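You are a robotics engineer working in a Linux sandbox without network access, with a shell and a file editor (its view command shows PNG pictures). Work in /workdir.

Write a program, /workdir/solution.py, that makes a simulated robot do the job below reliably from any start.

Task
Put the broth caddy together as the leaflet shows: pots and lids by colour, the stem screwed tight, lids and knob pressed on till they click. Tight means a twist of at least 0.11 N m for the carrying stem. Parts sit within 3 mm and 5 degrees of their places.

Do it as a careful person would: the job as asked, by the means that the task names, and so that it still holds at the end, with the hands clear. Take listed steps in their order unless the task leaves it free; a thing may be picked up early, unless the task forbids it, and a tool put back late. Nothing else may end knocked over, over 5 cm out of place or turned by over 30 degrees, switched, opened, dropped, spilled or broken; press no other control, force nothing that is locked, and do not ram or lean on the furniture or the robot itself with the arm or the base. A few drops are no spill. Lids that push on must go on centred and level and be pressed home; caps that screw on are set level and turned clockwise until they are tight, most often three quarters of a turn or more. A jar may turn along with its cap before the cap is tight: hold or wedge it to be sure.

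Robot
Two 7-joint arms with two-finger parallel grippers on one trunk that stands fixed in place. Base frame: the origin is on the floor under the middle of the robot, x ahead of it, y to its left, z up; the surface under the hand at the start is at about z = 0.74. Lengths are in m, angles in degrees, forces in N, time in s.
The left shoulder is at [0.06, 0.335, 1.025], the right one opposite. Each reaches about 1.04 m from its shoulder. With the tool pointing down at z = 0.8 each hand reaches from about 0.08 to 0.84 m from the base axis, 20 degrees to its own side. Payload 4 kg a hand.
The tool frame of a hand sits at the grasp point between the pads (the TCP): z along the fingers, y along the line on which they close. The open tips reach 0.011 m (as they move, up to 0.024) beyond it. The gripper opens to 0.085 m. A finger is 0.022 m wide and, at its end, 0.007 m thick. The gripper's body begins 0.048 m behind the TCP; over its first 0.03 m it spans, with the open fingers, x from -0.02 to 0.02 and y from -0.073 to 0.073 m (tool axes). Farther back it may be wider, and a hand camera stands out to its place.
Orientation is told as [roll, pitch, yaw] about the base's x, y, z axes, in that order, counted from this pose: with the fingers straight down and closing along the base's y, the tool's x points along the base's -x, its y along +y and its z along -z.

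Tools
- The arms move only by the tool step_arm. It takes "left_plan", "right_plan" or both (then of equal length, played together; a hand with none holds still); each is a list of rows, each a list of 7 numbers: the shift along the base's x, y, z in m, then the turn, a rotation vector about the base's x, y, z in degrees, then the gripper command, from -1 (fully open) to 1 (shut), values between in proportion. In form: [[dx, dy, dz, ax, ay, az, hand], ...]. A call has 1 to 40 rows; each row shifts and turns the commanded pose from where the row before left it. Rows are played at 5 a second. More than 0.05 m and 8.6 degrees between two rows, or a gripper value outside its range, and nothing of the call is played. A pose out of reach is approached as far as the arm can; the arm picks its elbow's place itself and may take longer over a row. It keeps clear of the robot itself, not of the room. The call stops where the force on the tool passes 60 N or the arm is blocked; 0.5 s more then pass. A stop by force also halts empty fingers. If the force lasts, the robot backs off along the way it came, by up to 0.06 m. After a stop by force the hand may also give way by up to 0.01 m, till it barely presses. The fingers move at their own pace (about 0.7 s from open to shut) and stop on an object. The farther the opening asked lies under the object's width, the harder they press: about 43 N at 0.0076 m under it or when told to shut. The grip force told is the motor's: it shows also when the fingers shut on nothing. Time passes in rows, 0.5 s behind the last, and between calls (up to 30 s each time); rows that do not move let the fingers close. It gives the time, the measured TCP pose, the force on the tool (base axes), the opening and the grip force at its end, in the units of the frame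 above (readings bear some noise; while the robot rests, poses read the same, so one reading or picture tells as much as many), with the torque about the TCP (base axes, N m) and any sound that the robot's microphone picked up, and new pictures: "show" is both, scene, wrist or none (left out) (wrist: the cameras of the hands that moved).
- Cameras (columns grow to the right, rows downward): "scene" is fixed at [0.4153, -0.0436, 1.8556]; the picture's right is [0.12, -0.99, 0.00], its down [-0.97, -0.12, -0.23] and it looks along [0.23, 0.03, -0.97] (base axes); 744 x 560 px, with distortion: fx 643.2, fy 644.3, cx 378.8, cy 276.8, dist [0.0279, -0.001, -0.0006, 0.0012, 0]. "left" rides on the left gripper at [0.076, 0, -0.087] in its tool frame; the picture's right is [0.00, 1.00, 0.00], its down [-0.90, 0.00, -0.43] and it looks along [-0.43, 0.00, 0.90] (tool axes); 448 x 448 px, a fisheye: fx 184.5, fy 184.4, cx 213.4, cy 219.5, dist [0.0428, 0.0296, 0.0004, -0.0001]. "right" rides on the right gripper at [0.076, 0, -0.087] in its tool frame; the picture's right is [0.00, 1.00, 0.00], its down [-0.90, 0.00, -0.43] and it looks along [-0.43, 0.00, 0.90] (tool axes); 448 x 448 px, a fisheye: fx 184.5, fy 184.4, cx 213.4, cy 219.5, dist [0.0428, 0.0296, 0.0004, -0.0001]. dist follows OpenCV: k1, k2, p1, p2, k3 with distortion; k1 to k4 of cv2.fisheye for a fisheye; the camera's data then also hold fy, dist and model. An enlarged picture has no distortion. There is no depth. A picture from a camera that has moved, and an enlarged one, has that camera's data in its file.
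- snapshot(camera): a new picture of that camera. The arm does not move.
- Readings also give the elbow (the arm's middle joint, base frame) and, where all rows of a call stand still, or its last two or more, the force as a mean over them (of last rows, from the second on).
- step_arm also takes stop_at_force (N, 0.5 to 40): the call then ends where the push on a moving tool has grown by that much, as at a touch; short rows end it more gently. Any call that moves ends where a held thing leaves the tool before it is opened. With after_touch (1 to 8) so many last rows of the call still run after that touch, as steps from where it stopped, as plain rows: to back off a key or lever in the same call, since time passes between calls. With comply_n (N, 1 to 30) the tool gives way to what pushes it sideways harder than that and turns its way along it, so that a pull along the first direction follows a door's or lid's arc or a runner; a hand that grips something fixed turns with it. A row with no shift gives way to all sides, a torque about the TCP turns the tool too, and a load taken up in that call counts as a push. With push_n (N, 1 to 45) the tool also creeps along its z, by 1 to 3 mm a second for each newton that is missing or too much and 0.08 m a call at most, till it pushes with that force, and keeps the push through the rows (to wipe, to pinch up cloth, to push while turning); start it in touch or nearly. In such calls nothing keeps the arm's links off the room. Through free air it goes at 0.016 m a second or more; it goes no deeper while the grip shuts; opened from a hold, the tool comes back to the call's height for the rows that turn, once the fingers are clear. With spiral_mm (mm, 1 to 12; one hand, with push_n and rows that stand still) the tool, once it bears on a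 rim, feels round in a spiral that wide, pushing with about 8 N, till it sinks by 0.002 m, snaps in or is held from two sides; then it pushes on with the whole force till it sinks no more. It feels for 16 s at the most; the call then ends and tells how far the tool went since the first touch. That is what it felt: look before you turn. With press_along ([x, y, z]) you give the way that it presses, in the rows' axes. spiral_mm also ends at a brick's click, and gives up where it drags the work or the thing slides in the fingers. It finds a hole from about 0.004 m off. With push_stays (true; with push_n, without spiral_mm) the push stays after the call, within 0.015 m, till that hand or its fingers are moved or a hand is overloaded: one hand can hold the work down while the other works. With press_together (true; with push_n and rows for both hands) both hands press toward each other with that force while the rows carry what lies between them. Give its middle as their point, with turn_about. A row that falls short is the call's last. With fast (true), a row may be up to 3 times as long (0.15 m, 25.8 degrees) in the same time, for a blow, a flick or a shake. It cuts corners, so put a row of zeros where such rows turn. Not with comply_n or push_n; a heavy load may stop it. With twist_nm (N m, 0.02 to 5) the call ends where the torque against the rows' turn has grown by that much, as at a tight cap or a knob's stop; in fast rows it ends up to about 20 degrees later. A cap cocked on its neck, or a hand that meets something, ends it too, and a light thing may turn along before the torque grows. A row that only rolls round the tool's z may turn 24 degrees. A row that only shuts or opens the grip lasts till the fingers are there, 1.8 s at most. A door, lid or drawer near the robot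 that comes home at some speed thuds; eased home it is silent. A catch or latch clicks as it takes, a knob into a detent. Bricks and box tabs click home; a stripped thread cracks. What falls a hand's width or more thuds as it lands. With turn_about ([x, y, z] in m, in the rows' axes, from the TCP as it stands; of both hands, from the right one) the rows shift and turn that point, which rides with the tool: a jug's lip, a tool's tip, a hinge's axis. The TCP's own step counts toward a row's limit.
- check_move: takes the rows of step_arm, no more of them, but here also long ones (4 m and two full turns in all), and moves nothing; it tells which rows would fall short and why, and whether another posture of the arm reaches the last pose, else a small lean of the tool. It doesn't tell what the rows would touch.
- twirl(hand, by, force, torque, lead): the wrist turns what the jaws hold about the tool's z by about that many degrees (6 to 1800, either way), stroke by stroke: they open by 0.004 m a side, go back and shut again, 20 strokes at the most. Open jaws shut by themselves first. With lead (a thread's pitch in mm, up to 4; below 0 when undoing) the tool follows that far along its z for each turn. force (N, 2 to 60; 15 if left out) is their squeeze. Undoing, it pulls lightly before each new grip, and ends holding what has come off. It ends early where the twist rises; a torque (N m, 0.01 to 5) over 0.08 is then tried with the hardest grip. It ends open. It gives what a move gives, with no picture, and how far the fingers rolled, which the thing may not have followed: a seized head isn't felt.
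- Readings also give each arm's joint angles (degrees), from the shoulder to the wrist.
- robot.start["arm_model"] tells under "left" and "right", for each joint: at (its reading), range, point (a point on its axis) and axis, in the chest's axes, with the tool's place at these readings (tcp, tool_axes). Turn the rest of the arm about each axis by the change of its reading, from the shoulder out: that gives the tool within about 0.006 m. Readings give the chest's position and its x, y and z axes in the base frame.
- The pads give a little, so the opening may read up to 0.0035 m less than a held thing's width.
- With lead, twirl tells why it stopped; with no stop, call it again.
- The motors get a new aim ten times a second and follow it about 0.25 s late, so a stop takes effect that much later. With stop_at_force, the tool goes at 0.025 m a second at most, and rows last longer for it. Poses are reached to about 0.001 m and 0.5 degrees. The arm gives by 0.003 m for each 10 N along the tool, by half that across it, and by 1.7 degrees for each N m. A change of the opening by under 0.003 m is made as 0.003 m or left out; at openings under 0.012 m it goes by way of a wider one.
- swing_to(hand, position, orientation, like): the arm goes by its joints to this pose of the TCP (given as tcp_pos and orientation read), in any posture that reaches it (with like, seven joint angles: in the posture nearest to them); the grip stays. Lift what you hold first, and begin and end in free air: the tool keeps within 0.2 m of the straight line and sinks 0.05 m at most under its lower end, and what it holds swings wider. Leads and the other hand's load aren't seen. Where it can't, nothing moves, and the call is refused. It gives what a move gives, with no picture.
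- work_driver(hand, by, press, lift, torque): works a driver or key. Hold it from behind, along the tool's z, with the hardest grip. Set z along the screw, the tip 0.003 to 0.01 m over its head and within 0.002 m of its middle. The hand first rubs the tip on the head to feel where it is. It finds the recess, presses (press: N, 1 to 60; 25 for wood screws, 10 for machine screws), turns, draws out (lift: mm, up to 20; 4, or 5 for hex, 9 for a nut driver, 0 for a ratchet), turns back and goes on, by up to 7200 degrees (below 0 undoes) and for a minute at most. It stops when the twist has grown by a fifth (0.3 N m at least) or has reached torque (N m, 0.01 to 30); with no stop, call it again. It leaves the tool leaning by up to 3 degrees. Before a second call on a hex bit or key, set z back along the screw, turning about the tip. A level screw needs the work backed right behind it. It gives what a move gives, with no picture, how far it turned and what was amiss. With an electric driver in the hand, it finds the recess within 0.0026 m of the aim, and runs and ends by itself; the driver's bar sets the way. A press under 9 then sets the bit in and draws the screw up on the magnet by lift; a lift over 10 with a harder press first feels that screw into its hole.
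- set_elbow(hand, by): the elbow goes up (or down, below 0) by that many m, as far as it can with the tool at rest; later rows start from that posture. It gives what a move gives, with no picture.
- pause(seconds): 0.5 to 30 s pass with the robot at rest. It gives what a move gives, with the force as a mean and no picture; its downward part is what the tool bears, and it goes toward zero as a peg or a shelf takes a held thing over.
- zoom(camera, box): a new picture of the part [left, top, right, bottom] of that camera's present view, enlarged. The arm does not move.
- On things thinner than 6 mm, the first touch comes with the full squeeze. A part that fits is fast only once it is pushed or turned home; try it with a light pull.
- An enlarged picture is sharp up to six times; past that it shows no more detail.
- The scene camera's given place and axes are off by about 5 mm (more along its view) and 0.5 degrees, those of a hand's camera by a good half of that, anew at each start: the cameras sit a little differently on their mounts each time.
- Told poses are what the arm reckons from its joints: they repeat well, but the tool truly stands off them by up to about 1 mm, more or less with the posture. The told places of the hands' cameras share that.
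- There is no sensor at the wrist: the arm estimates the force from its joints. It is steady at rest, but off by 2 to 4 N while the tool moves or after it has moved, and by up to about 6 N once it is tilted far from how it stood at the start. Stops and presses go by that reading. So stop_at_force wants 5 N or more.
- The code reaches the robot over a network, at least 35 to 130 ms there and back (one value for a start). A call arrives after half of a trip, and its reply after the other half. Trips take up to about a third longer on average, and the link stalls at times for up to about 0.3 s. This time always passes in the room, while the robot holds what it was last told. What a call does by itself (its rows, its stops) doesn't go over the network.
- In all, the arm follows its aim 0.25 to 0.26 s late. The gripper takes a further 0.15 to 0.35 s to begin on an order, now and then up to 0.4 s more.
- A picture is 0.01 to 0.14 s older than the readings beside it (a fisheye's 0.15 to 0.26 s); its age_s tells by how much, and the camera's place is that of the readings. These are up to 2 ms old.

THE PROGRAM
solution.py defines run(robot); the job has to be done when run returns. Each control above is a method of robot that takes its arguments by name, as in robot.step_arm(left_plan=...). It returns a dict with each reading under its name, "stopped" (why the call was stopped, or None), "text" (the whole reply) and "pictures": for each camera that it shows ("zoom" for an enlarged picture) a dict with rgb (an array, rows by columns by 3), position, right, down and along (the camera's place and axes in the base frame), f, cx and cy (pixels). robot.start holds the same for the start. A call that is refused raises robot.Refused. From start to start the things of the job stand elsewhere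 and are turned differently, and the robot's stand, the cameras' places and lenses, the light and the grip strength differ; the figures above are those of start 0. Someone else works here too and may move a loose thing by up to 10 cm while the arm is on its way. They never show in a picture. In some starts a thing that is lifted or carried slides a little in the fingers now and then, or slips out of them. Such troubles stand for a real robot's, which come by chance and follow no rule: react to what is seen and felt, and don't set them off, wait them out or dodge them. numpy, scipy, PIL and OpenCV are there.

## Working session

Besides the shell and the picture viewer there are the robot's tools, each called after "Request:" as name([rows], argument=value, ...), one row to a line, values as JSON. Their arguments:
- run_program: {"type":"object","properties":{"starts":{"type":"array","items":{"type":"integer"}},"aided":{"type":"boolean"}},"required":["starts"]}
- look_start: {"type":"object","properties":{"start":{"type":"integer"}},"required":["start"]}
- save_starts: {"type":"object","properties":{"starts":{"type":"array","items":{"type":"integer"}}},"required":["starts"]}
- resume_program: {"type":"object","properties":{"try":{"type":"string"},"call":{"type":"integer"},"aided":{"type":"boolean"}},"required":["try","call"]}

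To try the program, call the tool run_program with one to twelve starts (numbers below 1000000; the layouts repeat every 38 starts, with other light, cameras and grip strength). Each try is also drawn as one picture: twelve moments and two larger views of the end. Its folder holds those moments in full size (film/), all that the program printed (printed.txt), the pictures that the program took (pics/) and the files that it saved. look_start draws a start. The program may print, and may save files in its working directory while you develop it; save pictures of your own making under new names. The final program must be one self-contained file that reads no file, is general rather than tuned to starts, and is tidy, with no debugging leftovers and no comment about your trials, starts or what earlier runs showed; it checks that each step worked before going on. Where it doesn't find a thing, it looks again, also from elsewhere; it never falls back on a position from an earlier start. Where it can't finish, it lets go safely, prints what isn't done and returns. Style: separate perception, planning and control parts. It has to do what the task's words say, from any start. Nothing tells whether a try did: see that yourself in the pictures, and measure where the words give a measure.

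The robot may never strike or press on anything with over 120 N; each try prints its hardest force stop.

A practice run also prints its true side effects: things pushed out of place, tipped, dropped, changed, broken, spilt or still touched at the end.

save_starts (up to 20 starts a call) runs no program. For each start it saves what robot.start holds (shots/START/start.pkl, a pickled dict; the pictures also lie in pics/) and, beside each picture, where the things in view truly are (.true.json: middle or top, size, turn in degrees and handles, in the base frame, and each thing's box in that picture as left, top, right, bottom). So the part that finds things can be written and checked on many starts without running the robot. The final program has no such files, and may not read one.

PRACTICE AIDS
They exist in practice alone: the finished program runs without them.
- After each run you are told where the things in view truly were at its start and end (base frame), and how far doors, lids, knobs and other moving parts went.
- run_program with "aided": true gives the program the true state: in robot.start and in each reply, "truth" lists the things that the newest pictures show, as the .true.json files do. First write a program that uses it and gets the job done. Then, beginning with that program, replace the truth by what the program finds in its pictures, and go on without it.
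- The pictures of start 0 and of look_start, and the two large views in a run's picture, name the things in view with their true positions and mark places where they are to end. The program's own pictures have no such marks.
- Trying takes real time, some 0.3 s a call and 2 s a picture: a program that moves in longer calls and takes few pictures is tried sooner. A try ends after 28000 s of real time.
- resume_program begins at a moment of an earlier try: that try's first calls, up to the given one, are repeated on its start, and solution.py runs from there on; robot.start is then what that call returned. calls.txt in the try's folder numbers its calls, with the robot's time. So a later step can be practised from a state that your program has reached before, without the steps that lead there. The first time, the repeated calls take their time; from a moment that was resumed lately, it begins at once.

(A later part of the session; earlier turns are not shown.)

```bash
cd /workdir && sed -n 1,420p solution.py
```

```text
"""Puts the broth caddy together: stem, pots, lids and knob, in the leaflet's order.

Perception fits models of the parts to the edges in the hand cameras' pictures.
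Planning chooses hands, grasps and routes that are in reach and clear of everything else.
Control moves the arms, by feel wherever they may touch something.
The job ties these together, checks every step and starts over from what it sees after a setback.

Lengths are in metres and angles in degrees, unless a name or a comment says otherwise.
"""

import contextlib
import itertools
from dataclasses import dataclass

import cv2
import numpy as np
from scipy.optimize import least_squares, linear_sum_assignment
from scipy.spatial.transform import Rotation

COLOURS = ("white", "blue", "green", "yellow", "red")
SIDES = {"left": 1, "right": -1}

TABLE_Z = 0.74
BOARD_Z = TABLE_Z + 0.008
CADDY_TOP_Z = TABLE_Z + 0.026
HOLE_Z = TABLE_Z + 0.004
POT_TOP_Z = HOLE_Z + 0.058
TABLE_FROM_X, TABLE_TO_X, TABLE_TO_Y = 0.22, 0.93, 0.66  # the part of the table that is searched
GAP_FROM_X, GAP_Z = 0.14, TABLE_Z - 0.011  # things may lodge between the table and the robot
INNER_X = 0.30  # nearer than this, the robot's dark stand shows beside the table's edge
FREE_STRIP_X = 0.37  # bare table between the robot and the boards, where parts can be stood up
BOARDS_FROM_X = 0.41


class Setback(Exception):
    """A step did not work out; the job looks again and has another go."""


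# ======================================================================================
# Geometry
# ======================================================================================

UP = np.array([0.0, 0.0, 1.0])
TOOL_DOWN = np.diag([-1.0, 1.0, -1.0])


def unit(v):
    v = np.asarray(v, float)
    return v / np.maximum(np.linalg.norm(v, axis=-1, keepdims=True), 1e-12)


def norm(v):
    return float(np.linalg.norm(v))


def level_distance(a, b):
    return float(np.hypot(a[0] - b[0], a[1] - b[1]))


def turn(rotvec):
    return cv2.Rodrigues(np.asarray(rotvec, float))[0]


def turn_of(matrix):
    return Rotation.from_matrix(matrix).as_rotvec()


def turn_z(degrees):
    return turn(UP * np.radians(degrees))


def heading(degrees):
    return np.array([np.cos(np.radians(degrees)), np.sin(np.radians(degrees)), 0.0])


def azimuth(v):
    return float(np.degrees(np.arctan2(v[1], v[0])))


def angle(a, b):
    return float(np.degrees(np.arccos(np.clip(unit(a) @ unit(b), -1, 1))))


def wrap(degrees):
    return (degrees + 180.0) % 360.0 - 180.0


def shortest_turn(a, b):
    """Rotation vector that carries direction a to direction b."""
    axis = np.cross(a, b)
    if norm(axis) < 1e-9:
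        axis = np.cross(a, [1.0, 0.0, 0.0] if abs(a[0]) < 0.9 else [0.0, 1.0, 0.0])
    return unit(axis) * np.radians(angle(a, b))


def leaning(tilt, toward):
    """Unit vector that leans from the vertical by `tilt` toward the azimuth `toward`."""
    return np.cos(np.radians(tilt)) * UP + np.sin(np.radians(tilt)) * heading(toward)


def ramp(x, none, full):
    """0 where x is at `none`, 1 where it is at `full`, and linear between."""
    return np.clip((x - none) / (full - none), 0, 1)


class Pose:
    """A rigid placement. For parts, z is the axis of symmetry and p the middle."""

    def __init__(self, p, R=None):
        self.p = np.array(p, float)
        self.R = np.eye(3) if R is None else np.array(R, float)

    @staticmethod
    def of_part(p, axis):
        tip_over = turn([0.0, np.radians(angle(axis, UP)), 0.0])
        return Pose(p, turn_z(azimuth(axis)) @ tip_over)

    @staticmethod
    def of_tool(p, yaw, back=UP):
        """Tool pose whose wrist lies in the direction `back` from the fingers."""
        return Pose(p, turn(shortest_turn(UP, unit(back))) @ turn_z(yaw) @ TOOL_DOWN)

    @property
    def axis(self):
        return self.R[:, 2]

    @property
    def tilt(self):
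        return angle(self.axis, UP)

    def __matmul__(self, other):
        return Pose(self.p + self.R @ other.p, self.R @ other.R)

    def inverse(self):
        return Pose(-self.R.T @ self.p, self.R.T)

    def to_world(self, points):
        return points @ self.R.T + self.p

    def to_local(self, points):
        return (points - self.p) @ self.R

    def shifted(self, by):
        return Pose(self.p + by, self.R)

    def reversed(self):
        """A part's pose turned end for end."""
        return Pose.of_part(self.p, -self.axis)

    def raised(self, by):
        return self.shifted(by * UP)

    def backed(self, by):
        """A tool pose drawn back along its own fingers."""
        return self.shifted(-by * self.axis)

    def apart(self, other):
        """The distance and the angle between two poses."""
        return norm(other.p - self.p), float(np.degrees(norm(turn_of(other.R @ self.R.T))))

    def lean_and_yaw(self):
        """Splits a tool pose into a lean (rotation vector) and a yaw (degrees)."""
        lean = shortest_turn(UP, -self.axis)
        return lean, azimuth((turn(-lean) @ self.R @ TOOL_DOWN)[:, 0])


# ======================================================================================
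# Models of the parts and of the hand
# ======================================================================================

CREASE_WEIGHT = 0.3  # a crease shows less surely than a silhouette does
SHUT, OPEN = 0.0, 0.085


class Outline:
    """Points on edges that a camera should see, with the edge's direction and a weight."""

    def __init__(self, points, tangents, weights):
        self.points, self.tangents, self.weights = points, tangents, weights

    def __getitem__(self, keep):
        return Outline(self.points[keep], self.tangents[keep], self.weights[keep])

    def __len__(self):
        return len(self.points)

    @staticmethod
    def join(pieces):
        return Outline(*(np.concatenate(column) for column in zip(*pieces)))


def ring_directions(radius, spacing):
    count = max(8, int(2 * np.pi * radius / spacing))
    a = np.arange(count) * 2 * np.pi / count
    zero = np.zeros(count)
    return np.c_[np.cos(a), np.sin(a), zero], np.c_[-np.sin(a), np.cos(a), zero]


def revolved(profile):
    """Points on the circles that (radius, height) pairs sweep round the z axis."""
    return np.concatenate([r * ring_directions(r, 0.006)[0] + z * UP for r, z in profile])


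class Solid:
    """A solid of revolution, from a profile of (radius, height, rounding) in millimetres."""

    CELL = 0.00025

    def __init__(self, profile):
        table = np.array(profile, float) / 1000
        self.height = table[:, 1].max()
        self.radius = table[:, 0].max()
        self.corners = table[:, :2] - [0, self.height / 2]
        self.rounding = table[:, 2]
        self.reach = float(np.linalg.norm(self.corners, axis=1).max())
        sides = np.diff(self.corners, axis=0)
        self.normals = unit(np.c_[sides[:, 1], -sides[:, 0]])
        before, after = np.roll(self.normals, 1, axis=0), self.normals
        mitres = (before + after) / np.maximum(1 + np.sum(before * after, axis=1), 0.1)[:, None]
        self.hubs = self.corners[:-1] - self.rounding[:-1, None] * mitres
        spokes = self.rounding[:-1, None, None] * np.stack([before, after], axis=1)
        polygon = np.vstack([*(self.hubs[:, None] + spokes), self.corners[-1]])
        self.starts, self.sides = polygon[1::2], polygon[2::2] - polygon[1::2]
        self.core = self.cells_within(polygon + [0, self.height / 2])
        self.skin = revolved(np.concatenate([np.linspace(a, b, int(norm(b - a) / 0.007) + 2)[:-1]
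                                             for a, b in zip(self.corners, self.corners[1:])]))

    def cells_within(self, polygon):
        """A grid over the half section (height by radius), true well inside the polygon."""
        size = int(self.height / self.CELL) + 1, int(self.radius / self.CELL) + 1
        filled = np.zeros(size, np.uint8)
        cv2.fillPoly(filled, [np.round(polygon / self.CELL).astype(np.int32)], 1)
        kernel = cv2.getStructuringElement(cv2.MORPH_ELLIPSE, (7, 7))
        padded = cv2.copyMakeBorder(filled, 3, 3, 0, 3, cv2.BORDER_CONSTANT, value=0)
        return cv2.erode(padded, kernel)[3:-3, :-3] > 0

    def edges(self, eye, spacing):
        """Silhouettes (weight 1) and creases (less) as seen from `eye`, in the solid's frame."""
        pieces = []
        for j in range(1, len(self.corners) - 1):
            before, after, hub = self.normals[j - 1], self.normals[j], self.hubs[j]
            convex = before[0] * after[1] - before[1] * after[0] > 0
            out, along = ring_directions(self.corners[j, 0], spacing)
            sight = np.c_[hub[0] - out @ eye, np.full(len(out), hub[1] - eye[2])]
            s0, s1 = sight @ before, sight @ after
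            rim = (s0 * s1 < 0) & convex
            crease = (s0 < 0) & (s1 < 0) & (before @ after < 0.9)
            grazing = np.abs(s1)[:, None] * before + np.abs(s0)[:, None] * after
            spot = hub + self.rounding[j] * unit(np.where(rim[:, None], grazing, before + after))
            weights = np.where(rim, 1.0, np.where(crease, CREASE_WEIGHT, 0.0))
            pieces.append((out * spot[:, :1] + UP * spot[:, 1:], along, weights))
        for start, side, normal in zip(self.starts, self.sides, self.normals):
            if normal[0] < 0.3 or norm(side) < 0.003:
                continue
            cosine = (start - [0, eye[2]]) @ normal / (normal[0] * max(norm(eye[:2]), 1e-9))
            count = max(1, int(norm(side) / spacing))
            spots = start + side * ((np.arange(count) + 0.5) / count)[:, None]
            for sign in (-1, 1):
                out = heading(azimuth(eye) + sign * np.degrees(np.arccos(np.clip(cosine, -1, 1))))
                along = np.tile(unit(out * side[0] + UP * side[1]), (count, 1))
                pieces.append((out * spots[:, :1] + UP * spots[:, 1:], along,
                               np.full(count, float(abs(cosine) < 1))))
        return Outline.join(pieces)

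    def hides(self, eye, points):
        """Which of the points lie behind the solid as seen from `eye` (the solid's frame)."""
        toward = eye - points
        length = np.linalg.norm(toward, axis=1)
        toward = toward / length[:, None]
        middle = -np.sum(points * toward, axis=1)
        half = np.sqrt(np.maximum(self.reach ** 2 - np.sum(points ** 2, axis=1) + middle ** 2, 0))
        near, far = np.maximum(middle - half, 0.001), np.minimum(middle + half, length)
        hidden = np.zeros(len(points), bool)
        test = far > near
        steps = near[test, None] + (far - near)[test, None] * np.linspace(0, 1, 48)
        q = points[test, None] + steps[..., None] * toward[test, None]
        row = np.round((q[..., 2] + self.height / 2) / self.CELL).astype(int)
        column = np.round(np.hypot(q[..., 0], q[..., 1]) / self.CELL).astype(int)
        inside = (row >= 0) & (row < self.core.shape[0]) & (column < self.core.shape[1])
        hidden[test] = (inside & self.core[row * inside, column * inside]).any(axis=1)
        return hidden

    def outline(self, eye, spacing):
        edges = self.edges(eye, spacing)
        edges = edges[edges.weights > 0]
        return edges[~self.hides(eye, edges.points)]

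    def depth_below_middle(self, axis):
        """How far the lowest point lies under the middle when the axis points this way."""
        across = np.hypot(axis[0], axis[1])
        return float(np.max(self.corners[:, 0] * across - self.corners[:, 1] * axis[2]))


class Circles:
    """A flat pattern of circles, each given as (middle, radius, weight)."""

    def __init__(self, circles):
        self.circles = circles

    def outline(self, eye, spacing):
        pieces = []
        for middle, radius, weight in self.circles:
            out, along = ring_directions(radius, spacing)
            pieces.append((middle + radius * out, along, np.full(len(out), weight)))
        return Outline.join(pieces)


# The caddy's frame lies on its top, at the foot of the stud, with x toward a ring.
CADDY_RADIUS, RING_OUTER, RING_INNER = 0.1019, 0.0325, 0.0255
RINGS = np.array([0.067 * heading(72 * k) for k in range(5)])
CADDY = Circles([(np.zeros(3), CADDY_RADIUS, CREASE_WEIGHT)]
                + [(middle, RING_OUTER, 1.0) for middle in RINGS]
                + [(middle, RING_INNER, CREASE_WEIGHT) for middle in RINGS])
CADDY_BODY = Solid([(0, 0, 0), (101.9, 0, 0), (101.9, 26, 0), (0, 26, 0)])
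CADDY_SKIN = revolved([(r, 0) for r in np.linspace(0, CADDY_RADIUS, 12)] + [(0.004, 0.012)])

POT = Solid([(0, 0, 0), (22.9, 0, 0), (24.9, 2, 0), (24.9, 58, 0.6), (22.1, 58, 0), (22.1, 5, 0),
             (0, 5, 0)])
LID = Solid([(0, 0, 0), (20, 0, 0), (21.8, 3.5, 0), (21.8, 6, 0), (26, 6, 0), (26, 9, 0),
             (9.1, 10.8, 0), (10.5, 22, 0), (9, 23.5, 0), (0, 23.5, 0)])
STEM = Solid([(0, 15, 0), (4.2, 15, 0), (4.2, 0, 0), (12.25, 0, 0.9), (12.25, 80, 0.9),
              (4.9, 80, 0), (4.9, 89, 1.6), (0, 89, 0)])
KNOB = Solid([(0, 10, 0), (5.3, 10, 0), (5.3, 0, 0), (11.4, 0, 0.5), (11.4, 10, 0),
              (18.9, 10, 1.7), (18.9, 24, 4.1), (0, 24, 0)])
POT_MOUTH = Circles([(UP * POT.height / 2, radius, 1.0) for radius in (0.0249, 0.0221)])


@dataclass
class Kind:
    """A sort of part, and what the robot has to know to see it and to handle it."""

    name: str
    shape: Solid
    attitudes: list  # (tilt, number of directions) in which it usually lies
    flat_tilts: tuple  # tilts at which it rests on a flat surface
    drop_tilts: tuple  # tilts at which it may be let go on the table
    grips: list  # (width, height above the foot, how far the finger tips may go past it)
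    seat_height: float  # of its foot over the caddy's top, when it is home
    way_in: float  # from where it first meets its place until it is home
    play: float  # how far above home it may stop before it is pressed or screwed
    direct_tilt: float  # up to this tilt it goes straight to its place, else it is stood up first
    grip_slant: float  # the most that the fingers may slant to its axis when they put it in

    def rests_flat(self, pose):
        return min(abs(pose.tilt - tilt) for tilt in self.flat_tilts) < 1.5

    def axes(self, anyhow):
        """The directions to try for its axis: the usual ones, or all."""
        attitudes = list(self.attitudes)
        if anyhow:
            step = 14 if self.shape is STEM else 22
            attitudes += [(tilt, round(360 / step * np.sin(np.radians(tilt))))
                          for tilt in range(step, 175, step)]
        return [leaning(tilt, 360 * k / count) for tilt, count in attitudes for k in range(count)]


DEPTHS = (0.011, 0.0075, 0.005, 0.003)
KINDS = {kind.name: kind for kind in (
    Kind("stem", STEM, attitudes=[(0, 1), (90, 36)],
         flat_tilts=(0, 90), drop_tilts=(0, 90),
         grips=[(0.025, 0.060, (0.022, 0.015, 0.005, 0.003))]
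         + [(0.025, height, DEPTHS) for height in (0.045, 0.070, 0.030, 0.015)],
         seat_height=0.0, way_in=0.012, play=0.008, direct_tilt=5, grip_slant=0),
    Kind("pot", POT, attitudes=[(0, 1), (16, 8), (90, 18), (180, 1)],
         flat_tilts=(0, 90, 180), drop_tilts=(0, 90, 180),
         grips=[(0.050, 0.048, (0.016, 0.011, 0.005)), (0.050, 0.030, DEPTHS),
                (0.050, 0.010, (0.016, 0.011, 0.005))],
         seat_height=-0.022, way_in=0.022, play=0.004, direct_tilt=30, grip_slant=35),
    Kind("lid", LID, attitudes=[(0, 1), (20, 8), (139, 12), (180, 1)],
         flat_tilts=(0, 180), drop_tilts=(0, 20, 40, 139, 180),
         grips=[(0.021, 0.022, (0.0095, 0.007, 0.0055, 0.004)),
                (0.052, 0.0075, (0.007, 0.005, 0.003))],
         seat_height=0.030, way_in=0.006, play=0.0035, direct_tilt=30, grip_slant=30),
    Kind("knob", KNOB, attitudes=[(0, 1), (20, 6), (51, 12), (90, 12), (180, 1)],
         flat_tilts=(0, 90, 180), drop_tilts=(0, 51, 90, 180),
         grips=[(0.038, 0.016, (0.010, 0.007, 0.005, 0.003)),
                (0.038, 0.012, (0.007, 0.005, 0.003))],
         seat_height=0.080, way_in=0.009, play=0.007, direct_tilt=5, grip_slant=25))}


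def tip_reach(opening):
    """How far the finger tips stand beyond the TCP: they swing forward as they close."""
    return float(np.sqrt(0.0575 ** 2 - (opening / 2 - 0.0057) ** 2) - 0.033)


def hand_boxes(opening):
    """The hand as boxes (low corner, high corner) in the tool frame; fingers come first."""
    tip, half = tip_reach(opening), opening / 2
    finger = [((-0.011, half, tip - 0.038), (0.011, half + 0.008, tip)),
              ((-0.009, half, tip - 0.040), (0.009, half + 0.015, tip - 0.015)),
              ((-0.019, half + 0.001, tip - 0.075), (0.019, half + 0.031, tip - 0.040))]
    mirrored = [((a[0], -b[1], a[2]), (b[0], -a[1], b[2])) for a, b in finger]
    span = max(half + 0.031, 0.062)
    body = [((-0.020, -span, -0.085), (0.020, span, -0.048)),
            ((-0.039, -0.045, -0.150), (0.039, 0.045, -0.078)),
            ((0.040, -0.019, -0.125), (0.100, 0.019, -0.070)),
            ((-0.047, -0.047, -0.350), (0.047, 0.047, -0.150)),
            ((0.040, -0.047, -0.200), (0.085, 0.047, -0.145))]
    return np.array(finger + mirrored + body)


def hand_corners(opening):
    return np.array([corner for box in hand_boxes(opening) for corner in itertools.product(*box.T)])


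def hand_gap(opening, points):
    """The least distance between the hand and points in the tool frame; 0 if one is inside."""
    boxes = hand_boxes(opening)
    low, high = boxes.min(axis=(0, 1)) - 0.02, boxes.max(axis=(0, 1)) + 0.02
    points = points[np.all((points > low) & (points < high), axis=1)]
    outside = np.maximum(boxes[:, :1] - points, points - boxes[:, 1:]).clip(min=0)
    return float(np.sqrt(np.min(np.sum(outside ** 2, axis=2), initial=0.02 ** 2)))


# ======================================================================================
# Perception: cameras, edges and model fits
# ======================================================================================

PICTURE_SIZE = 448
FAINT_EDGE = 0.02
```

Request:
run_program(starts=[133,134,135,136,137,152,153,154,155,156,157,158])

```text
start 133: the program ran to its end; ended at 637 s after 343 calls; force stops 0; side effects: none; picture: runs/023_start133/film.png
truly, at the start (base frame, m): broth caddy middle [0.575, -0.098, 0.759], turned -91.0 degrees; red broth pot middle [0.61, 0.102, 0.777], turned -90.0 degrees; yellow broth pot middle [0.504, 0.208, 0.777], turned 5.0 degrees; green broth pot middle [0.631, 0.309, 0.775], turned -56.0 degrees; blue broth pot middle [0.596, 0.177, 0.777], turned 13.0 degrees; white broth pot middle [0.49, 0.049, 0.777], turned -174.0 degrees; carrying stem middle [0.725, 0.093, 0.76], turned 100.0 degrees; carrying knob middle [0.748, -0.45, 0.76], turned -3.0 degrees; red pot lid middle [0.476, -0.469, 0.76], turned -72.0 degrees; yellow pot lid middle [0.739, -0.311, 0.76], turned -25.0 degrees; green pot lid middle [0.61, -0.322, 0.76], turned -90.0 degrees; blue pot lid middle [0.61, -0.442, 0.76], turned -90.0 degrees; white pot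 lid middle [0.479, -0.281, 0.76], turned -154.0 degrees; pot board middle [0.63, 0.162, 0.744], turned -90.0 degrees; lid board middle [0.63, -0.382, 0.744], turned -90.0 degrees
truly, at the end (base frame, m): broth caddy middle [0.576, -0.1, 0.759], turned -92.0 degrees; red broth pot middle [0.521, -0.139, 0.773], turned -162.0 degrees; yellow broth pot middle [0.595, -0.165, 0.773], turned 63.0 degrees; green broth pot middle [0.643, -0.103, 0.773], turned -140.0 degrees; blue broth pot middle [0.599, -0.037, 0.773], turned 119.0 degrees; white broth pot middle [0.523, -0.06, 0.773], turned -159.0 degrees; carrying stem middle [0.576, -0.1, 0.811], turned -117.0 degrees; carrying knob middle [0.576, -0.1, 0.858], turned -4.0 degrees; red pot lid middle [0.521, -0.139, 0.808], turned -49.0 degrees; yellow pot lid middle [0.595, -0.165, 0.808], turned -12.0 degrees; green pot lid middle [0.643, -0.103, 0.808], turned -102.0 degrees; blue pot lid middle [0.599, -0.037, 0.808], turned -115.0 degrees; white pot lid middle [0.523, -0.06, 0.808], turned -145.0 degrees; broth cube pack middle [0.51, 0.61, 0.749], turned -6.0 degrees; lid board middle [0.63, -0.382, 0.744], turned -90.0 degrees; brown mailer right inner wall middle [0.357, 0.666, 0.741], turned to 0.0 degrees (shut 90.0, open 0.0)
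truly, parts that move: brown mailer right inner wall turns from 90 (shut) to 0 (open) degrees: 0 at the start, 0 to 0 on the way, 0 at the end
The caddy is put together.

start 134: the program ran to its end; ended at 685 s after 354 calls; force stops 0; side effects: none; picture: runs/023_start134/film.png
truly, at the start (base frame, m): broth caddy middle [0.587, -0.063, 0.759], turned -93.0 degrees; red broth pot middle [0.633, 0.146, 0.777], turned -126.0 degrees; yellow broth pot middle [0.451, 0.252, 0.773], turned -17.0 degrees; green broth pot middle [0.725, 0.278, 0.777], turned 63.0 degrees; blue broth pot middle [0.579, 0.24, 0.777], turned 175.0 degrees; white broth pot middle [0.471, 0.089, 0.777], turned 178.0 degrees; carrying stem middle [0.741, 0.11, 0.76], turned -75.0 degrees; carrying knob middle [0.769, -0.409, 0.76], turned 73.0 degrees; red pot lid middle [0.475, -0.371, 0.76], turned -129.0 degrees; yellow pot lid middle [0.747, -0.19, 0.758], turned -117.0 degrees; green pot lid middle [0.619, -0.277, 0.76], turned -70.0 degrees; blue pot lid middle [0.678, -0.397, 0.76], turned -113.0 degrees; white pot lid middle [0.495, -0.254, 0.76], turned 71.0 degrees; lid board middle [0.63, -0.332, 0.744], turned -90.0 degrees; pot board middle [0.63, 0.212, 0.744], turned -90.0 degrees
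truly, at the end (base frame, m): broth caddy middle [0.589, -0.065, 0.759], turned -94.0 degrees; red broth pot middle [0.532, -0.101, 0.773], turned 23.0 degrees; yellow broth pot middle [0.605, -0.13, 0.773], turned 80.0 degrees; green broth pot middle [0.656, -0.07, 0.773], turned 1.0 degrees; blue broth pot middle [0.614, -0.003, 0.773], turned -91.0 degrees; white broth pot middle [0.537, -0.022, 0.773], turned -164.0 degrees; carrying stem middle [0.589, -0.065, 0.811], turned -115.0 degrees; carrying knob middle [0.589, -0.065, 0.858], turned 150.0 degrees; red pot lid middle [0.532, -0.101, 0.808], turned -174.0 degrees; yellow pot lid middle [0.605, -0.13, 0.808], turned -80.0 degrees; green pot lid middle [0.656, -0.07, 0.808], turned -73.0 degrees; blue pot lid middle [0.614, -0.003, 0.808], turned -168.0 degrees; white pot lid middle [0.537, -0.022, 0.808], turned -12.0 degrees; lid board middle [0.63, -0.332, 0.744], turned -90.0 degrees; broth cube pack middle [0.51, 0.66, 0.749], turned -6.0 degrees; pot board middle [0.63, 0.212, 0.744], turned -90.0 degrees
truly, parts that move: brown mailer right inner wall turns from 90 (shut) to 0 (open) degrees: 0 at the start, 0 to 0 on the way, 0 at the end
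blue lid: the fingers did not close on it as planned
blue lid: it is no longer where it was
The caddy is put together.

start 135: the program ran to its end; ended at 677 s after 340 calls; force stops 0; side effects: none; picture: runs/023_start135/film.png
truly, at the start (base frame, m): broth caddy middle [0.587, -0.057, 0.759], turned -97.0 degrees; red broth pot middle [0.61, 0.152, 0.777], turned -90.0 degrees; yellow broth pot middle [0.474, 0.337, 0.777], turned 89.0 degrees; green broth pot middle [0.718, 0.245, 0.777], turned -103.0 degrees; blue broth pot middle [0.57, 0.367, 0.773], turned 95.0 degrees; white broth pot middle [0.459, 0.13, 0.775], turned 142.0 degrees; carrying stem middle [0.705, 0.14, 0.761], turned -33.0 degrees; carrying knob middle [0.731, -0.418, 0.76], turned 74.0 degrees; red pot lid middle [0.526, -0.481, 0.756], turned 60.0 degrees; yellow pot lid middle [0.7, -0.272, 0.76], turned -90.0 degrees; green pot lid middle [0.61, -0.272, 0.76], turned -90.0 degrees; blue pot lid middle [0.656, -0.471, 0.759], turned -133.0 degrees; white pot lid middle [0.531, -0.257, 0.76], turned 175.0 degrees; lid board middle [0.63, -0.332, 0.744], turned -90.0 degrees; pot board middle [0.63, 0.212, 0.744], turned -90.0 degrees
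truly, at the end (base frame, m): broth caddy middle [0.59, -0.061, 0.759], turned -99.0 degrees; red broth pot middle [0.529, -0.091, 0.773], turned -125.0 degrees; yellow broth pot middle [0.6, -0.127, 0.773], turned 177.0 degrees; green broth pot middle [0.656, -0.073, 0.773], turned -156.0 degrees; blue broth pot middle [0.62, -0.002, 0.773], turned -163.0 degrees; white broth pot middle [0.543, -0.013, 0.773], turned 25.0 degrees; carrying stem middle [0.59, -0.061, 0.811], turned 18.0 degrees; carrying knob middle [0.59, -0.061, 0.858], turned 157.0 degrees; red pot lid middle [0.529, -0.091, 0.808], turned 3.0 degrees; yellow pot lid middle [0.6, -0.127, 0.808], turned -75.0 degrees; green pot lid middle [0.656, -0.073, 0.808], turned -97.0 degrees; white pot lid middle [0.543, -0.013, 0.808], turned 166.0 degrees; lid board middle [0.63, -0.332, 0.744], turned -90.0 degrees; pot board middle [0.63, 0.212, 0.744], turned -90.0 degrees
red lid: the fingers did not close on it as planned
red lid: it is no longer where it was
The caddy is put together.

start 136: the program ran to its end; ended at 625 s after 328 calls; force stops 0; side effects: none; picture: runs/023_start136/film.png
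truly, at the start (base frame, m): broth caddy middle [0.609, -0.052, 0.759], turned -4.0 degrees; red broth pot middle [0.687, 0.128, 0.777], turned 49.0 degrees; yellow broth pot middle [0.561, 0.227, 0.777], turned 34.0 degrees; green broth pot middle [0.793, 0.314, 0.777], turned 32.0 degrees; blue broth pot middle [0.66, 0.364, 0.774], turned -52.0 degrees; white broth pot middle [0.575, 0.119, 0.777], turned 87.0 degrees; carrying stem middle [0.78, 0.125, 0.76], turned 84.0 degrees; carrying knob middle [0.771, -0.362, 0.76], turned 103.0 degrees; red pot lid middle [0.574, -0.413, 0.76], turned -160.0 degrees; yellow pot lid middle [0.774, -0.23, 0.76], turned -4.0 degrees; green pot lid middle [0.66, -0.272, 0.76], turned -90.0 degrees; blue pot lid middle [0.698, -0.481, 0.756], turned 145.0 degrees; white pot lid middle [0.55, -0.268, 0.76], turned -79.0 degrees; lid board middle [0.68, -0.332, 0.744], turned -90.0 degrees; pot board middle [0.68, 0.212, 0.744], turned -90.0 degrees
truly, at the end (base frame, m): broth caddy middle [0.617, -0.052, 0.759], turned -4.0 degrees; red broth pot middle [0.652, -0.108, 0.773], turned 13.0 degrees; yellow broth pot middle [0.681, -0.036, 0.773], turned 124.0 degrees; green broth pot middle [0.622, 0.015, 0.773], turned -37.0 degrees; blue broth pot middle [0.555, -0.027, 0.773], turned -29.0 degrees; white broth pot middle [0.574, -0.103, 0.773], turned 85.0 degrees; carrying stem middle [0.617, -0.052, 0.811], turned -149.0 degrees; carrying knob middle [0.617, -0.052, 0.858], turned 147.0 degrees; red pot lid middle [0.652, -0.108, 0.808], turned -177.0 degrees; yellow pot lid middle [0.681, -0.036, 0.808], turned -31.0 degrees; green pot lid middle [0.622, 0.015, 0.808], turned -66.0 degrees; blue pot lid middle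 [0.555, -0.027, 0.808], turned 141.0 degrees; white pot lid middle [0.574, -0.103, 0.808], turned -127.0 degrees; broth cube pack middle [0.56, 0.66, 0.749], turned -6.0 degrees; lid board middle [0.68, -0.332, 0.744], turned -90.0 degrees; brown mailer right inner wall middle [0.408, 0.716, 0.741], turned to 0.0 degrees (shut 90.0, open 0.0)
truly, parts that move: brown mailer right inner wall turns from 90 (shut) to 0 (open) degrees: 0 at the start, 0 to 0 on the way, 0 at the end
The caddy is put together.

start 137: the program ran to its end; ended at 645 s after 340 calls; force stops 0; side effects: none; picture: runs/023_start137/film.png
truly, at the start (base frame, m): broth caddy middle [0.603, -0.046, 0.759], turned -177.0 degrees; red broth pot middle [0.619, 0.144, 0.777], turned 11.0 degrees; yellow broth pot middle [0.513, 0.319, 0.777], turned -118.0 degrees; green broth pot middle [0.693, 0.246, 0.777], turned 153.0 degrees; blue broth pot middle [0.593, 0.362, 0.774], turned 158.0 degrees; white broth pot middle [0.494, 0.113, 0.777], turned 51.0 degrees; carrying stem middle [0.681, 0.114, 0.76], turned 133.0 degrees; carrying knob middle [0.732, -0.459, 0.76], turned -72.0 degrees; red pot lid middle [0.533, -0.445, 0.76], turned 171.0 degrees; yellow pot lid middle [0.7, -0.272, 0.76], turned -90.0 degrees; green pot lid middle [0.61, -0.272, 0.76], turned -90.0 degrees; blue pot lid middle [0.648, -0.417, 0.76], turned -21.0 degrees; white pot lid middle [0.534, -0.234, 0.76], turned -64.0 degrees; pot board middle [0.63, 0.212, 0.744], turned -90.0 degrees; lid board middle [0.63, -0.332, 0.744], turned -90.0 degrees
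truly, at the end (base frame, m): broth caddy middle [0.601, -0.046, 0.759], turned 179.0 degrees; red broth pot middle [0.562, 0.008, 0.773], turned -28.0 degrees; yellow broth pot middle [0.536, -0.065, 0.773], turned -47.0 degrees; green broth pot middle [0.599, -0.113, 0.773], turned 107.0 degrees; blue broth pot middle [0.664, -0.069, 0.773], turned 168.0 degrees; white broth pot middle [0.641, 0.007, 0.773], turned 56.0 degrees; carrying stem middle [0.601, -0.046, 0.811], turned -118.0 degrees; carrying knob middle [0.601, -0.046, 0.858], turned -69.0 degrees; red pot lid middle [0.562, 0.008, 0.808], turned -161.0 degrees; yellow pot lid middle [0.536, -0.065, 0.808], turned -96.0 degrees; green pot lid middle [0.599, -0.113, 0.808], turned -86.0 degrees; blue pot lid middle [0.664, -0.069, 0.808], turned -19.0 degrees; white pot lid middle [0.641, 0.007, 0.808], turned -120.0 degrees; lid board middle [0.63, -0.332, 0.744], turned -90.0 degrees; broth cube pack middle [0.51, 0.66, 0.749], turned -6.0 degrees; pot board middle [0.63, 0.212, 0.744], turned -90.0 degrees
truly, parts that move: brown mailer right inner wall turns from 90 (shut) to 0 (open) degrees: 0 at the start, 0 to 0 on the way, 0 at the end
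The caddy is put together.

start 152: the program ran to its end; ended at 870 s after 419 calls; force stops 0; side effects: none; picture: runs/023_start152/film.png
truly, at the start (base frame, m): broth caddy middle [0.669, -0.063, 0.759], turned 13.0 degrees; red broth pot middle [0.667, 0.123, 0.777], turned 101.0 degrees; yellow broth pot middle [0.537, 0.307, 0.777], turned -90.0 degrees; green broth pot middle [0.748, 0.365, 0.774], turned -18.0 degrees; blue broth pot middle [0.643, 0.358, 0.775], turned 178.0 degrees; white broth pot middle [0.546, 0.172, 0.777], turned 2.0 degrees; carrying stem middle [0.79, 0.14, 0.76], turned 57.0 degrees; carrying knob middle [0.773, -0.484, 0.756], turned 180.0 degrees; red pot lid middle [0.584, -0.462, 0.76], turned 39.0 degrees; yellow pot lid middle [0.737, -0.242, 0.76], turned -100.0 degrees; green pot lid middle [0.66, -0.272, 0.76], turned -90.0 degrees; blue pot lid middle [0.681, -0.374, 0.76], turned 162.0 degrees; white pot lid middle [0.563, -0.292, 0.76], turned -12.0 degrees; pot board middle [0.68, 0.212, 0.744], turned -90.0 degrees; lid board middle [0.68, -0.332, 0.744], turned -90.0 degrees
truly, at the end (base frame, m): broth caddy middle [0.671, -0.059, 0.759], turned 16.0 degrees; red broth pot middle [0.725, -0.1, 0.773], turned 63.0 degrees; yellow broth pot middle [0.727, -0.022, 0.773], turned 24.0 degrees; green broth pot middle [0.653, 0.005, 0.773], turned -46.0 degrees; blue broth pot middle [0.604, -0.057, 0.773], turned -24.0 degrees; white broth pot middle [0.648, -0.121, 0.773], turned 25.0 degrees; carrying stem middle [0.671, -0.059, 0.811], turned 5.0 degrees; carrying knob middle [0.671, -0.059, 0.858], turned -16.0 degrees; red pot lid middle [0.725, -0.1, 0.808], turned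 -53.0 degrees; yellow pot lid middle [0.727, -0.022, 0.808], turned -116.0 degrees; green pot lid middle [0.653, 0.005, 0.808], turned -71.0 degrees; blue pot lid middle [0.604, -0.057, 0.808], turned 165.0 degrees; white pot lid middle [0.648, -0.121, 0.808], turned -63.0 degrees; broth cube pack middle [0.56, 0.66, 0.749], turned -6.0 degrees; lid board middle [0.68, -0.332, 0.744], turned -90.0 degrees; brown mailer right inner wall middle [0.407, 0.716, 0.741], turned to 0.0 degrees (shut 90.0, open 0.0)
truly, parts that move: brown mailer right inner wall turns from 90 (shut) to 0 (open) degrees: 0 at the start, 0 to 0 on the way, 0 at the end; brown mailer right wall top turns from 90 (shut) to 0 (open) degrees: 0 at the start, 0 to 0 on the way, 0 at the end
stem: it slipped out of the fingers
blue pot: it slipped out of the fingers
The caddy is put together.

start 153: the program ran to its end; ended at 614 s after 329 calls; force stops 0; side effects: none; picture: runs/023_start153/film.png
truly, at the start (base frame, m): broth caddy middle [0.564, -0.068, 0.759], turned -97.0 degrees; red broth pot middle [0.647, 0.127, 0.777], turned -63.0 degrees; yellow broth pot middle [0.531, 0.276, 0.777], turned 39.0 degrees; green broth pot middle [0.707, 0.208, 0.777], turned 6.0 degrees; blue broth pot middle [0.659, 0.353, 0.775], turned 72.0 degrees; white broth pot middle [0.461, 0.171, 0.777], turned 22.0 degrees; carrying stem middle [0.722, 0.119, 0.76], turned -163.0 degrees; carrying knob middle [0.777, -0.367, 0.76], turned 3.0 degrees; red pot lid middle [0.549, -0.355, 0.76], turned 59.0 degrees; yellow pot lid middle [0.74, -0.213, 0.76], turned -122.0 degrees; green pot lid middle [0.649, -0.277, 0.76], turned 38.0 degrees; blue pot lid middle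 [0.603, -0.445, 0.76], turned -14.0 degrees; white pot lid middle [0.526, -0.235, 0.76], turned 51.0 degrees; pot board middle [0.606, 0.211, 0.744], turned -95.0 degrees; lid board middle [0.624, -0.336, 0.744], turned -91.0 degrees
truly, at the end (base frame, m): broth caddy middle [0.565, -0.07, 0.759], turned -98.0 degrees; red broth pot middle [0.506, -0.101, 0.773], turned 50.0 degrees; yellow broth pot middle [0.577, -0.136, 0.773], turned -18.0 degrees; green broth pot middle [0.631, -0.079, 0.773], turned -52.0 degrees; blue broth pot middle [0.595, -0.01, 0.773], turned 155.0 degrees; white broth pot middle [0.517, -0.023, 0.773], turned 28.0 degrees; carrying stem middle [0.565, -0.07, 0.811], turned -140.0 degrees; carrying knob middle [0.565, -0.07, 0.858], turned 10.0 degrees; red pot lid middle [0.506, -0.101, 0.808], turned 56.0 degrees; yellow pot lid middle [0.577, -0.136, 0.808], turned -98.0 degrees; green pot lid middle [0.631, -0.079, 0.808], turned 37.0 degrees; blue pot lid middle [0.595, -0.01, 0.808], turned -50.0 degrees; white pot lid middle [0.517, -0.023, 0.808], turned 40.0 degrees; lid board middle [0.624, -0.336, 0.744], turned -91.0 degrees; broth cube pack middle [0.51, 0.66, 0.749], turned -6.0 degrees; pot board middle [0.606, 0.211, 0.744], turned -95.0 degrees
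truly, parts that move: brown mailer right inner wall turns from 90 (shut) to 0 (open) degrees: 0 at the start, 0 to 0 on the way, 0 at the end
The caddy is put together.

start 154: the program ran to its end; ended at 628 s after 336 calls; force stops 0; side effects: none; picture: runs/023_start154/film.png
truly, at the start (base frame, m): broth caddy middle [0.591, -0.066, 0.759], turned -86.0 degrees; red broth pot middle [0.61, 0.152, 0.777], turned -90.0 degrees; yellow broth pot middle [0.477, 0.323, 0.777], turned 68.0 degrees; green broth pot middle [0.635, 0.254, 0.777], turned 129.0 degrees; blue broth pot middle [0.562, 0.363, 0.774], turned -161.0 degrees; white broth pot middle [0.45, 0.126, 0.773], turned -116.0 degrees; carrying stem middle [0.716, 0.156, 0.76], turned 127.0 degrees; carrying knob middle [0.754, -0.447, 0.76], turned 173.0 degrees; red pot lid middle [0.485, -0.401, 0.76], turned 167.0 degrees; yellow pot lid middle [0.736, -0.26, 0.76], turned 30.0 degrees; green pot lid middle [0.61, -0.272, 0.76], turned -90.0 degrees; blue pot lid middle [0.675, -0.458, 0.76], turned -164.0 degrees; white pot lid middle [0.543, -0.257, 0.76], turned -5.0 degrees; pot board middle [0.63, 0.212, 0.744], turned -90.0 degrees; lid board middle [0.63, -0.332, 0.744], turned -90.0 degrees
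truly, at the end (base frame, m): broth caddy middle [0.59, -0.067, 0.759], turned -89.0 degrees; red broth pot middle [0.537, -0.107, 0.773], turned 71.0 degrees; yellow broth pot middle [0.611, -0.131, 0.773], turned 140.0 degrees; green broth pot middle [0.657, -0.067, 0.773], turned 99.0 degrees; blue broth pot middle [0.61, -0.004, 0.773], turned -49.0 degrees; white broth pot middle [0.535, -0.029, 0.773], turned 143.0 degrees; carrying stem middle [0.59, -0.067, 0.811], turned -19.0 degrees; carrying knob middle [0.59, -0.067, 0.858], turned 174.0 degrees; red pot lid middle [0.537, -0.107, 0.808], turned -172.0 degrees; yellow pot lid middle [0.611, -0.131, 0.808], turned 55.0 degrees; green pot lid middle [0.657, -0.067, 0.808], turned -110.0 degrees; blue pot lid middle [0.61, -0.004, 0.808], turned -128.0 degrees; white pot lid middle [0.535, -0.029, 0.808], turned -73.0 degrees; lid board middle [0.63, -0.332, 0.744], turned -90.0 degrees; broth cube pack middle [0.51, 0.66, 0.749], turned -6.0 degrees; pot board middle [0.63, 0.212, 0.744], turned -90.0 degrees
truly, parts that move: brown mailer right inner wall turns from 90 (shut) to 0 (open) degrees: 0 at the start, 0 to 0 on the way, 0 at the end
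The caddy is put together.

start 155: the program ran to its end; ended at 660 s after 352 calls; force stops 0; side effects: none; picture: runs/023_start155/film.png
truly, at the start (base frame, m): broth caddy middle [0.632, -0.013, 0.759], turned -90.0 degrees; red broth pot middle [0.683, 0.165, 0.777], turned -163.0 degrees; yellow broth pot middle [0.523, 0.242, 0.777], turned -6.0 degrees; green broth pot middle [0.758, 0.268, 0.777], turned 47.0 degrees; blue broth pot middle [0.648, 0.285, 0.777], turned -25.0 degrees; white broth pot middle [0.567, 0.141, 0.777], turned -3.0 degrees; carrying stem middle [0.821, 0.137, 0.76], turned 137.0 degrees; carrying knob middle [0.807, -0.389, 0.76], turned -58.0 degrees; red pot lid middle [0.574, -0.412, 0.76], turned -59.0 degrees; yellow pot lid middle [0.756, -0.177, 0.76], turned 150.0 degrees; green pot lid middle [0.66, -0.222, 0.76], turned -90.0 degrees; blue pot lid middle [0.723, -0.427, 0.757], turned 116.0 degrees; white pot lid middle [0.549, -0.222, 0.76], turned 135.0 degrees; pot board middle [0.68, 0.262, 0.744], turned -90.0 degrees; lid board middle [0.68, -0.282, 0.744], turned -90.0 degrees
truly, at the end (base frame, m): broth caddy middle [0.641, -0.012, 0.759], turned -91.0 degrees; red broth pot middle [0.586, -0.05, 0.773], turned 126.0 degrees; yellow broth pot middle [0.66, -0.077, 0.773], turned 45.0 degrees; green broth pot middle [0.708, -0.014, 0.773], turned -4.0 degrees; blue broth pot middle [0.663, 0.051, 0.773], turned 74.0 degrees; white broth pot middle [0.588, 0.028, 0.773], turned 14.0 degrees; carrying stem middle [0.641, -0.012, 0.811], turned -139.0 degrees; carrying knob middle [0.641, -0.012, 0.858], turned -29.0 degrees; red pot lid middle [0.586, -0.05, 0.808],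 turned -73.0 degrees; yellow pot lid middle [0.66, -0.077, 0.808], turned -158.0 degrees; green pot lid middle [0.708, -0.014, 0.808], turned -141.0 degrees; blue pot lid middle [0.663, 0.051, 0.808], turned 173.0 degrees; white pot lid middle [0.588, 0.028, 0.808], turned 61.0 degrees; lid board middle [0.68, -0.282, 0.744], turned -90.0 degrees; pot board middle [0.68, 0.262, 0.744], turned -90.0 degrees; green sauce pot middle [0.51, -0.8, 0.764], turned -90.0 degrees
truly, parts that move: brown mailer right inner wall turns from 90 (shut) to 0 (open) degrees: 0 at the start, 0 to 0 on the way, 0 at the end
white lid: the fingers did not close on it as planned
white lid: it is no longer where it was
The caddy is put together.

start 156: the program ran to its end; ended at 623 s after 335 calls; force stops 0; side effects: none; picture: runs/023_start156/film.png
truly, at the start (base frame, m): broth caddy middle [0.584, -0.068, 0.759], turned -91.0 degrees; red broth pot middle [0.642, 0.103, 0.777], turned 2.0 degrees; yellow broth pot middle [0.498, 0.242, 0.777], turned -137.0 degrees; green broth pot middle [0.73, 0.228, 0.777], turned -72.0 degrees; blue broth pot middle [0.63, 0.212, 0.777], turned -104.0 degrees; white broth pot middle [0.557, 0.131, 0.777], turned -87.0 degrees; carrying stem middle [0.742, 0.053, 0.756], turned -41.0 degrees; carrying knob middle [0.77, -0.38, 0.76], turned -96.0 degrees; red pot lid middle [0.477, -0.362, 0.76], turned -50.0 degrees; yellow pot lid middle [0.7, -0.272, 0.76], turned -90.0 degrees; green pot lid middle [0.61, -0.272, 0.76], turned -90.0 degrees; blue pot lid middle [0.631, -0.399, 0.76], turned 100.0 degrees; white pot lid middle [0.508, -0.235, 0.76], turned -116.0 degrees; pot board middle [0.63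, 0.212, 0.744], turned -90.0 degrees; lid board middle [0.63, -0.332, 0.744], turned -90.0 degrees
truly, at the end (base frame, m): broth caddy middle [0.586, -0.072, 0.759], turned -94.0 degrees; red broth pot middle [0.529, -0.107, 0.773], turned 151.0 degrees; yellow broth pot middle [0.602, -0.137, 0.773], turned -40.0 degrees; green broth pot middle [0.653, -0.077, 0.773], turned -134.0 degrees; blue broth pot middle [0.612, -0.009, 0.773], turned -4.0 degrees; white broth pot middle [0.536, -0.029, 0.773], turned -65.0 degrees; carrying stem middle [0.586, -0.072, 0.811], turned -152.0 degrees; carrying knob middle [0.586, -0.072, 0.858], turned -18.0 degrees; red pot lid middle [0.529, -0.107, 0.808], turned -103.0 degrees; yellow pot lid middle [0.602, -0.137, 0.808], turned -63.0 degrees; green pot lid middle [0.653, -0.077, 0.808], turned -105.0 degrees; blue pot lid middle [0.612, -0.009, 0.808], turned 134.0 degrees; white pot lid middle [0.536, -0.029, 0.808], turned 161.0 degrees; lid board middle [0.63, -0.332, 0.744], turned -90.0 degrees; broth cube pack middle [0.51, 0.66, 0.749], turned -6.0 degrees; pot board middle [0.63, 0.212, 0.744], turned -90.0 degrees
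truly, parts that move: brown mailer right back ear turns from 90 (shut) to 0 (open) degrees: 0 at the start, 0 to 0 on the way, 0 at the end
The caddy is put together.

start 157: the program ran to its end; ended at 1983 s after 585 calls; force stops 0; side effects: none; picture: runs/023_start157/film.png
truly, at the start (base frame, m): broth caddy middle [0.64, -0.11, 0.759], turned -90.0 degrees; red broth pot middle [0.66, 0.102, 0.777], turned -90.0 degrees; yellow broth pot middle [0.528, 0.288, 0.777], turned 158.0 degrees; green broth pot middle [0.737, 0.17, 0.777], turned -149.0 degrees; blue broth pot middle [0.647, 0.247, 0.777], turned 76.0 degrees; white broth pot middle [0.506, 0.076, 0.774], turned -91.0 degrees; carrying stem middle [0.739, 0.05, 0.76], turned -117.0 degrees; carrying knob middle [0.772, -0.43, 0.76], turned 75.0 degrees; red pot lid middle [0.568, -0.424, 0.76], turned 31.0 degrees; yellow pot lid middle [0.795, -0.22, 0.752], turned 60.0 degrees; green pot lid middle [0.663, -0.283, 0.76], turned -50.0 degrees; blue pot lid middle [0.679, -0.445, 0.76], turned 4.0 degrees; white pot lid middle [0.569, -0.278, 0.76], turned -67.0 degrees; pot board middle [0.68, 0.162, 0.744], turned -90.0 degrees; lid board middle [0.68, -0.382, 0.744], turned -90.0 degrees
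truly, at the end (base frame, m): broth caddy middle [0.642, -0.111, 0.759], turned -91.0 degrees; red broth pot middle [0.588, -0.149, 0.773], turned 26.0 degrees; yellow broth pot middle [0.662, -0.174, 0.773], turned 159.0 degrees; green broth pot middle [0.708, -0.111, 0.773], turned 165.0 degrees; blue broth pot middle [0.664, -0.047, 0.773], turned -162.0 degrees; white broth pot middle [0.589, -0.07, 0.773], turned 107.0 degrees; carrying stem middle [0.642, -0.111, 0.811], turned 11.0 degrees; red pot lid middle [0.588, -0.149, 0.808], turned 31.0 degrees; yellow pot lid middle [0.662, -0.174, 0.808], turned 60.0 degrees; green pot lid middle [0.708, -0.111, 0.808], turned -51.0 degrees; blue pot lid middle [0.664, -0.047, 0.808], turned 23.0 degrees; white pot lid middle [0.589, -0.07, 0.808], turned -140.0 degrees; broth cube pack middle [0.56, 0.61, 0.749], turned -6.0 degrees; lid board middle [0.68, -0.382, 0.744], turned -90.0 degrees; brown mailer right inner wall middle [0.407, 0.666, 0.741], turned to 0.0 degrees (shut 90.0, open 0.0); brown mailer right wall top middle [0.407, 0.7, 0.741], turned to 0.0 degrees (shut 90.0, open 0.0)
truly, parts that move: brown mailer right lid wing turns from 90 (shut) to 0 (open) degrees: 0 at the start, 0 to 0 on the way, 0 at the end; brown mailer right inner wall turns from 90 (shut) to 0 (open) degrees: 0 at the start, 0 to 0 on the way, 0 at the end; brown mailer right wall top turns from 90 (shut) to 0 (open) degrees: 0 at the start, 0 to 0 on the way, 0 at the end
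white pot: it slipped out of the fingers
white pot: it is no longer where it was
yellow pot: it can't be made out between the fingers
knob: it slipped out of the fingers
knob: it is no longer where it was
knob: it is no longer where it was
knob: it is not to be seen
knob: it is no longer where it was
knob: it is no longer where it was
knob: it is no longer where it was
knob: it is not to be seen
Not done: knob

start 158: the program ran to its end; ended at 637 s after 337 calls; force stops 0; side effects: none; picture: runs/023_start158/film.png
truly, at the start (base frame, m): broth caddy middle [0.617, -0.095, 0.759], turned 86.0 degrees; red broth pot middle [0.651, 0.061, 0.777], turned 179.0 degrees; yellow broth pot middle [0.5, 0.257, 0.777], turned 12.0 degrees; green broth pot middle [0.672, 0.144, 0.777], turned 2.0 degrees; blue broth pot middle [0.598, 0.232, 0.777], turned -90.0 degrees; white broth pot middle [0.523, 0.08, 0.777], turned 118.0 degrees; carrying stem middle [0.737, 0.107, 0.76], turned 163.0 degrees; carrying knob middle [0.701, -0.405, 0.76], turned -126.0 degrees; red pot lid middle [0.512, -0.481, 0.76], turned 127.0 degrees; yellow pot lid middle [0.7, -0.322, 0.76], turned -90.0 degrees; green pot lid middle [0.62, -0.298, 0.76], turned 172.0 degrees; blue pot lid middle [0.684, -0.523, 0.758], turned -155.0 degrees; white pot lid middle [0.537, -0.319, 0.76], turned -18.0 degrees; lid board middle [0.63, -0.382, 0.744], turned -90.0 degrees; pot board middle [0.618, 0.171, 0.744], turned -90.0 degrees
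truly, at the end (base frame, m): broth caddy middle [0.618, -0.098, 0.759], turned 83.0 degrees; red broth pot middle [0.676, -0.066, 0.773], turned -52.0 degrees; yellow broth pot middle [0.606, -0.032, 0.773], turned -50.0 degrees; green broth pot middle [0.551, -0.09, 0.773], turned -65.0 degrees; blue broth pot middle [0.589, -0.159, 0.773], turned 2.0 degrees; white broth pot middle [0.668, -0.144, 0.773], turned -174.0 degrees; carrying stem middle [0.618, -0.098, 0.811], turned -148.0 degrees; carrying knob middle [0.618, -0.098, 0.858], turned -126.0 degrees; red pot lid middle [0.676, -0.066, 0.808], turned 102.0 degrees; yellow pot lid middle [0.606, -0.032, 0.808], turned -81.0 degrees; green pot lid middle [0.551, -0.09, 0.808], turned -179.0 degrees; blue pot lid middle [0.589, -0.159, 0.808], turned -132.0 degrees; white pot lid middle [0.668, -0.144, 0.808], turned -98.0 degrees; lid board middle [0.63, -0.382, 0.744], turned -90.0 degrees; pot board middle [0.618, 0.171, 0.744], turned -90.0 degrees
truly, parts that move: brown mailer right inner wall turns from 90 (shut) to 0 (open) degrees: 0 at the start, 0 to 0 on the way, 0 at the end
The caddy is put together.
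```

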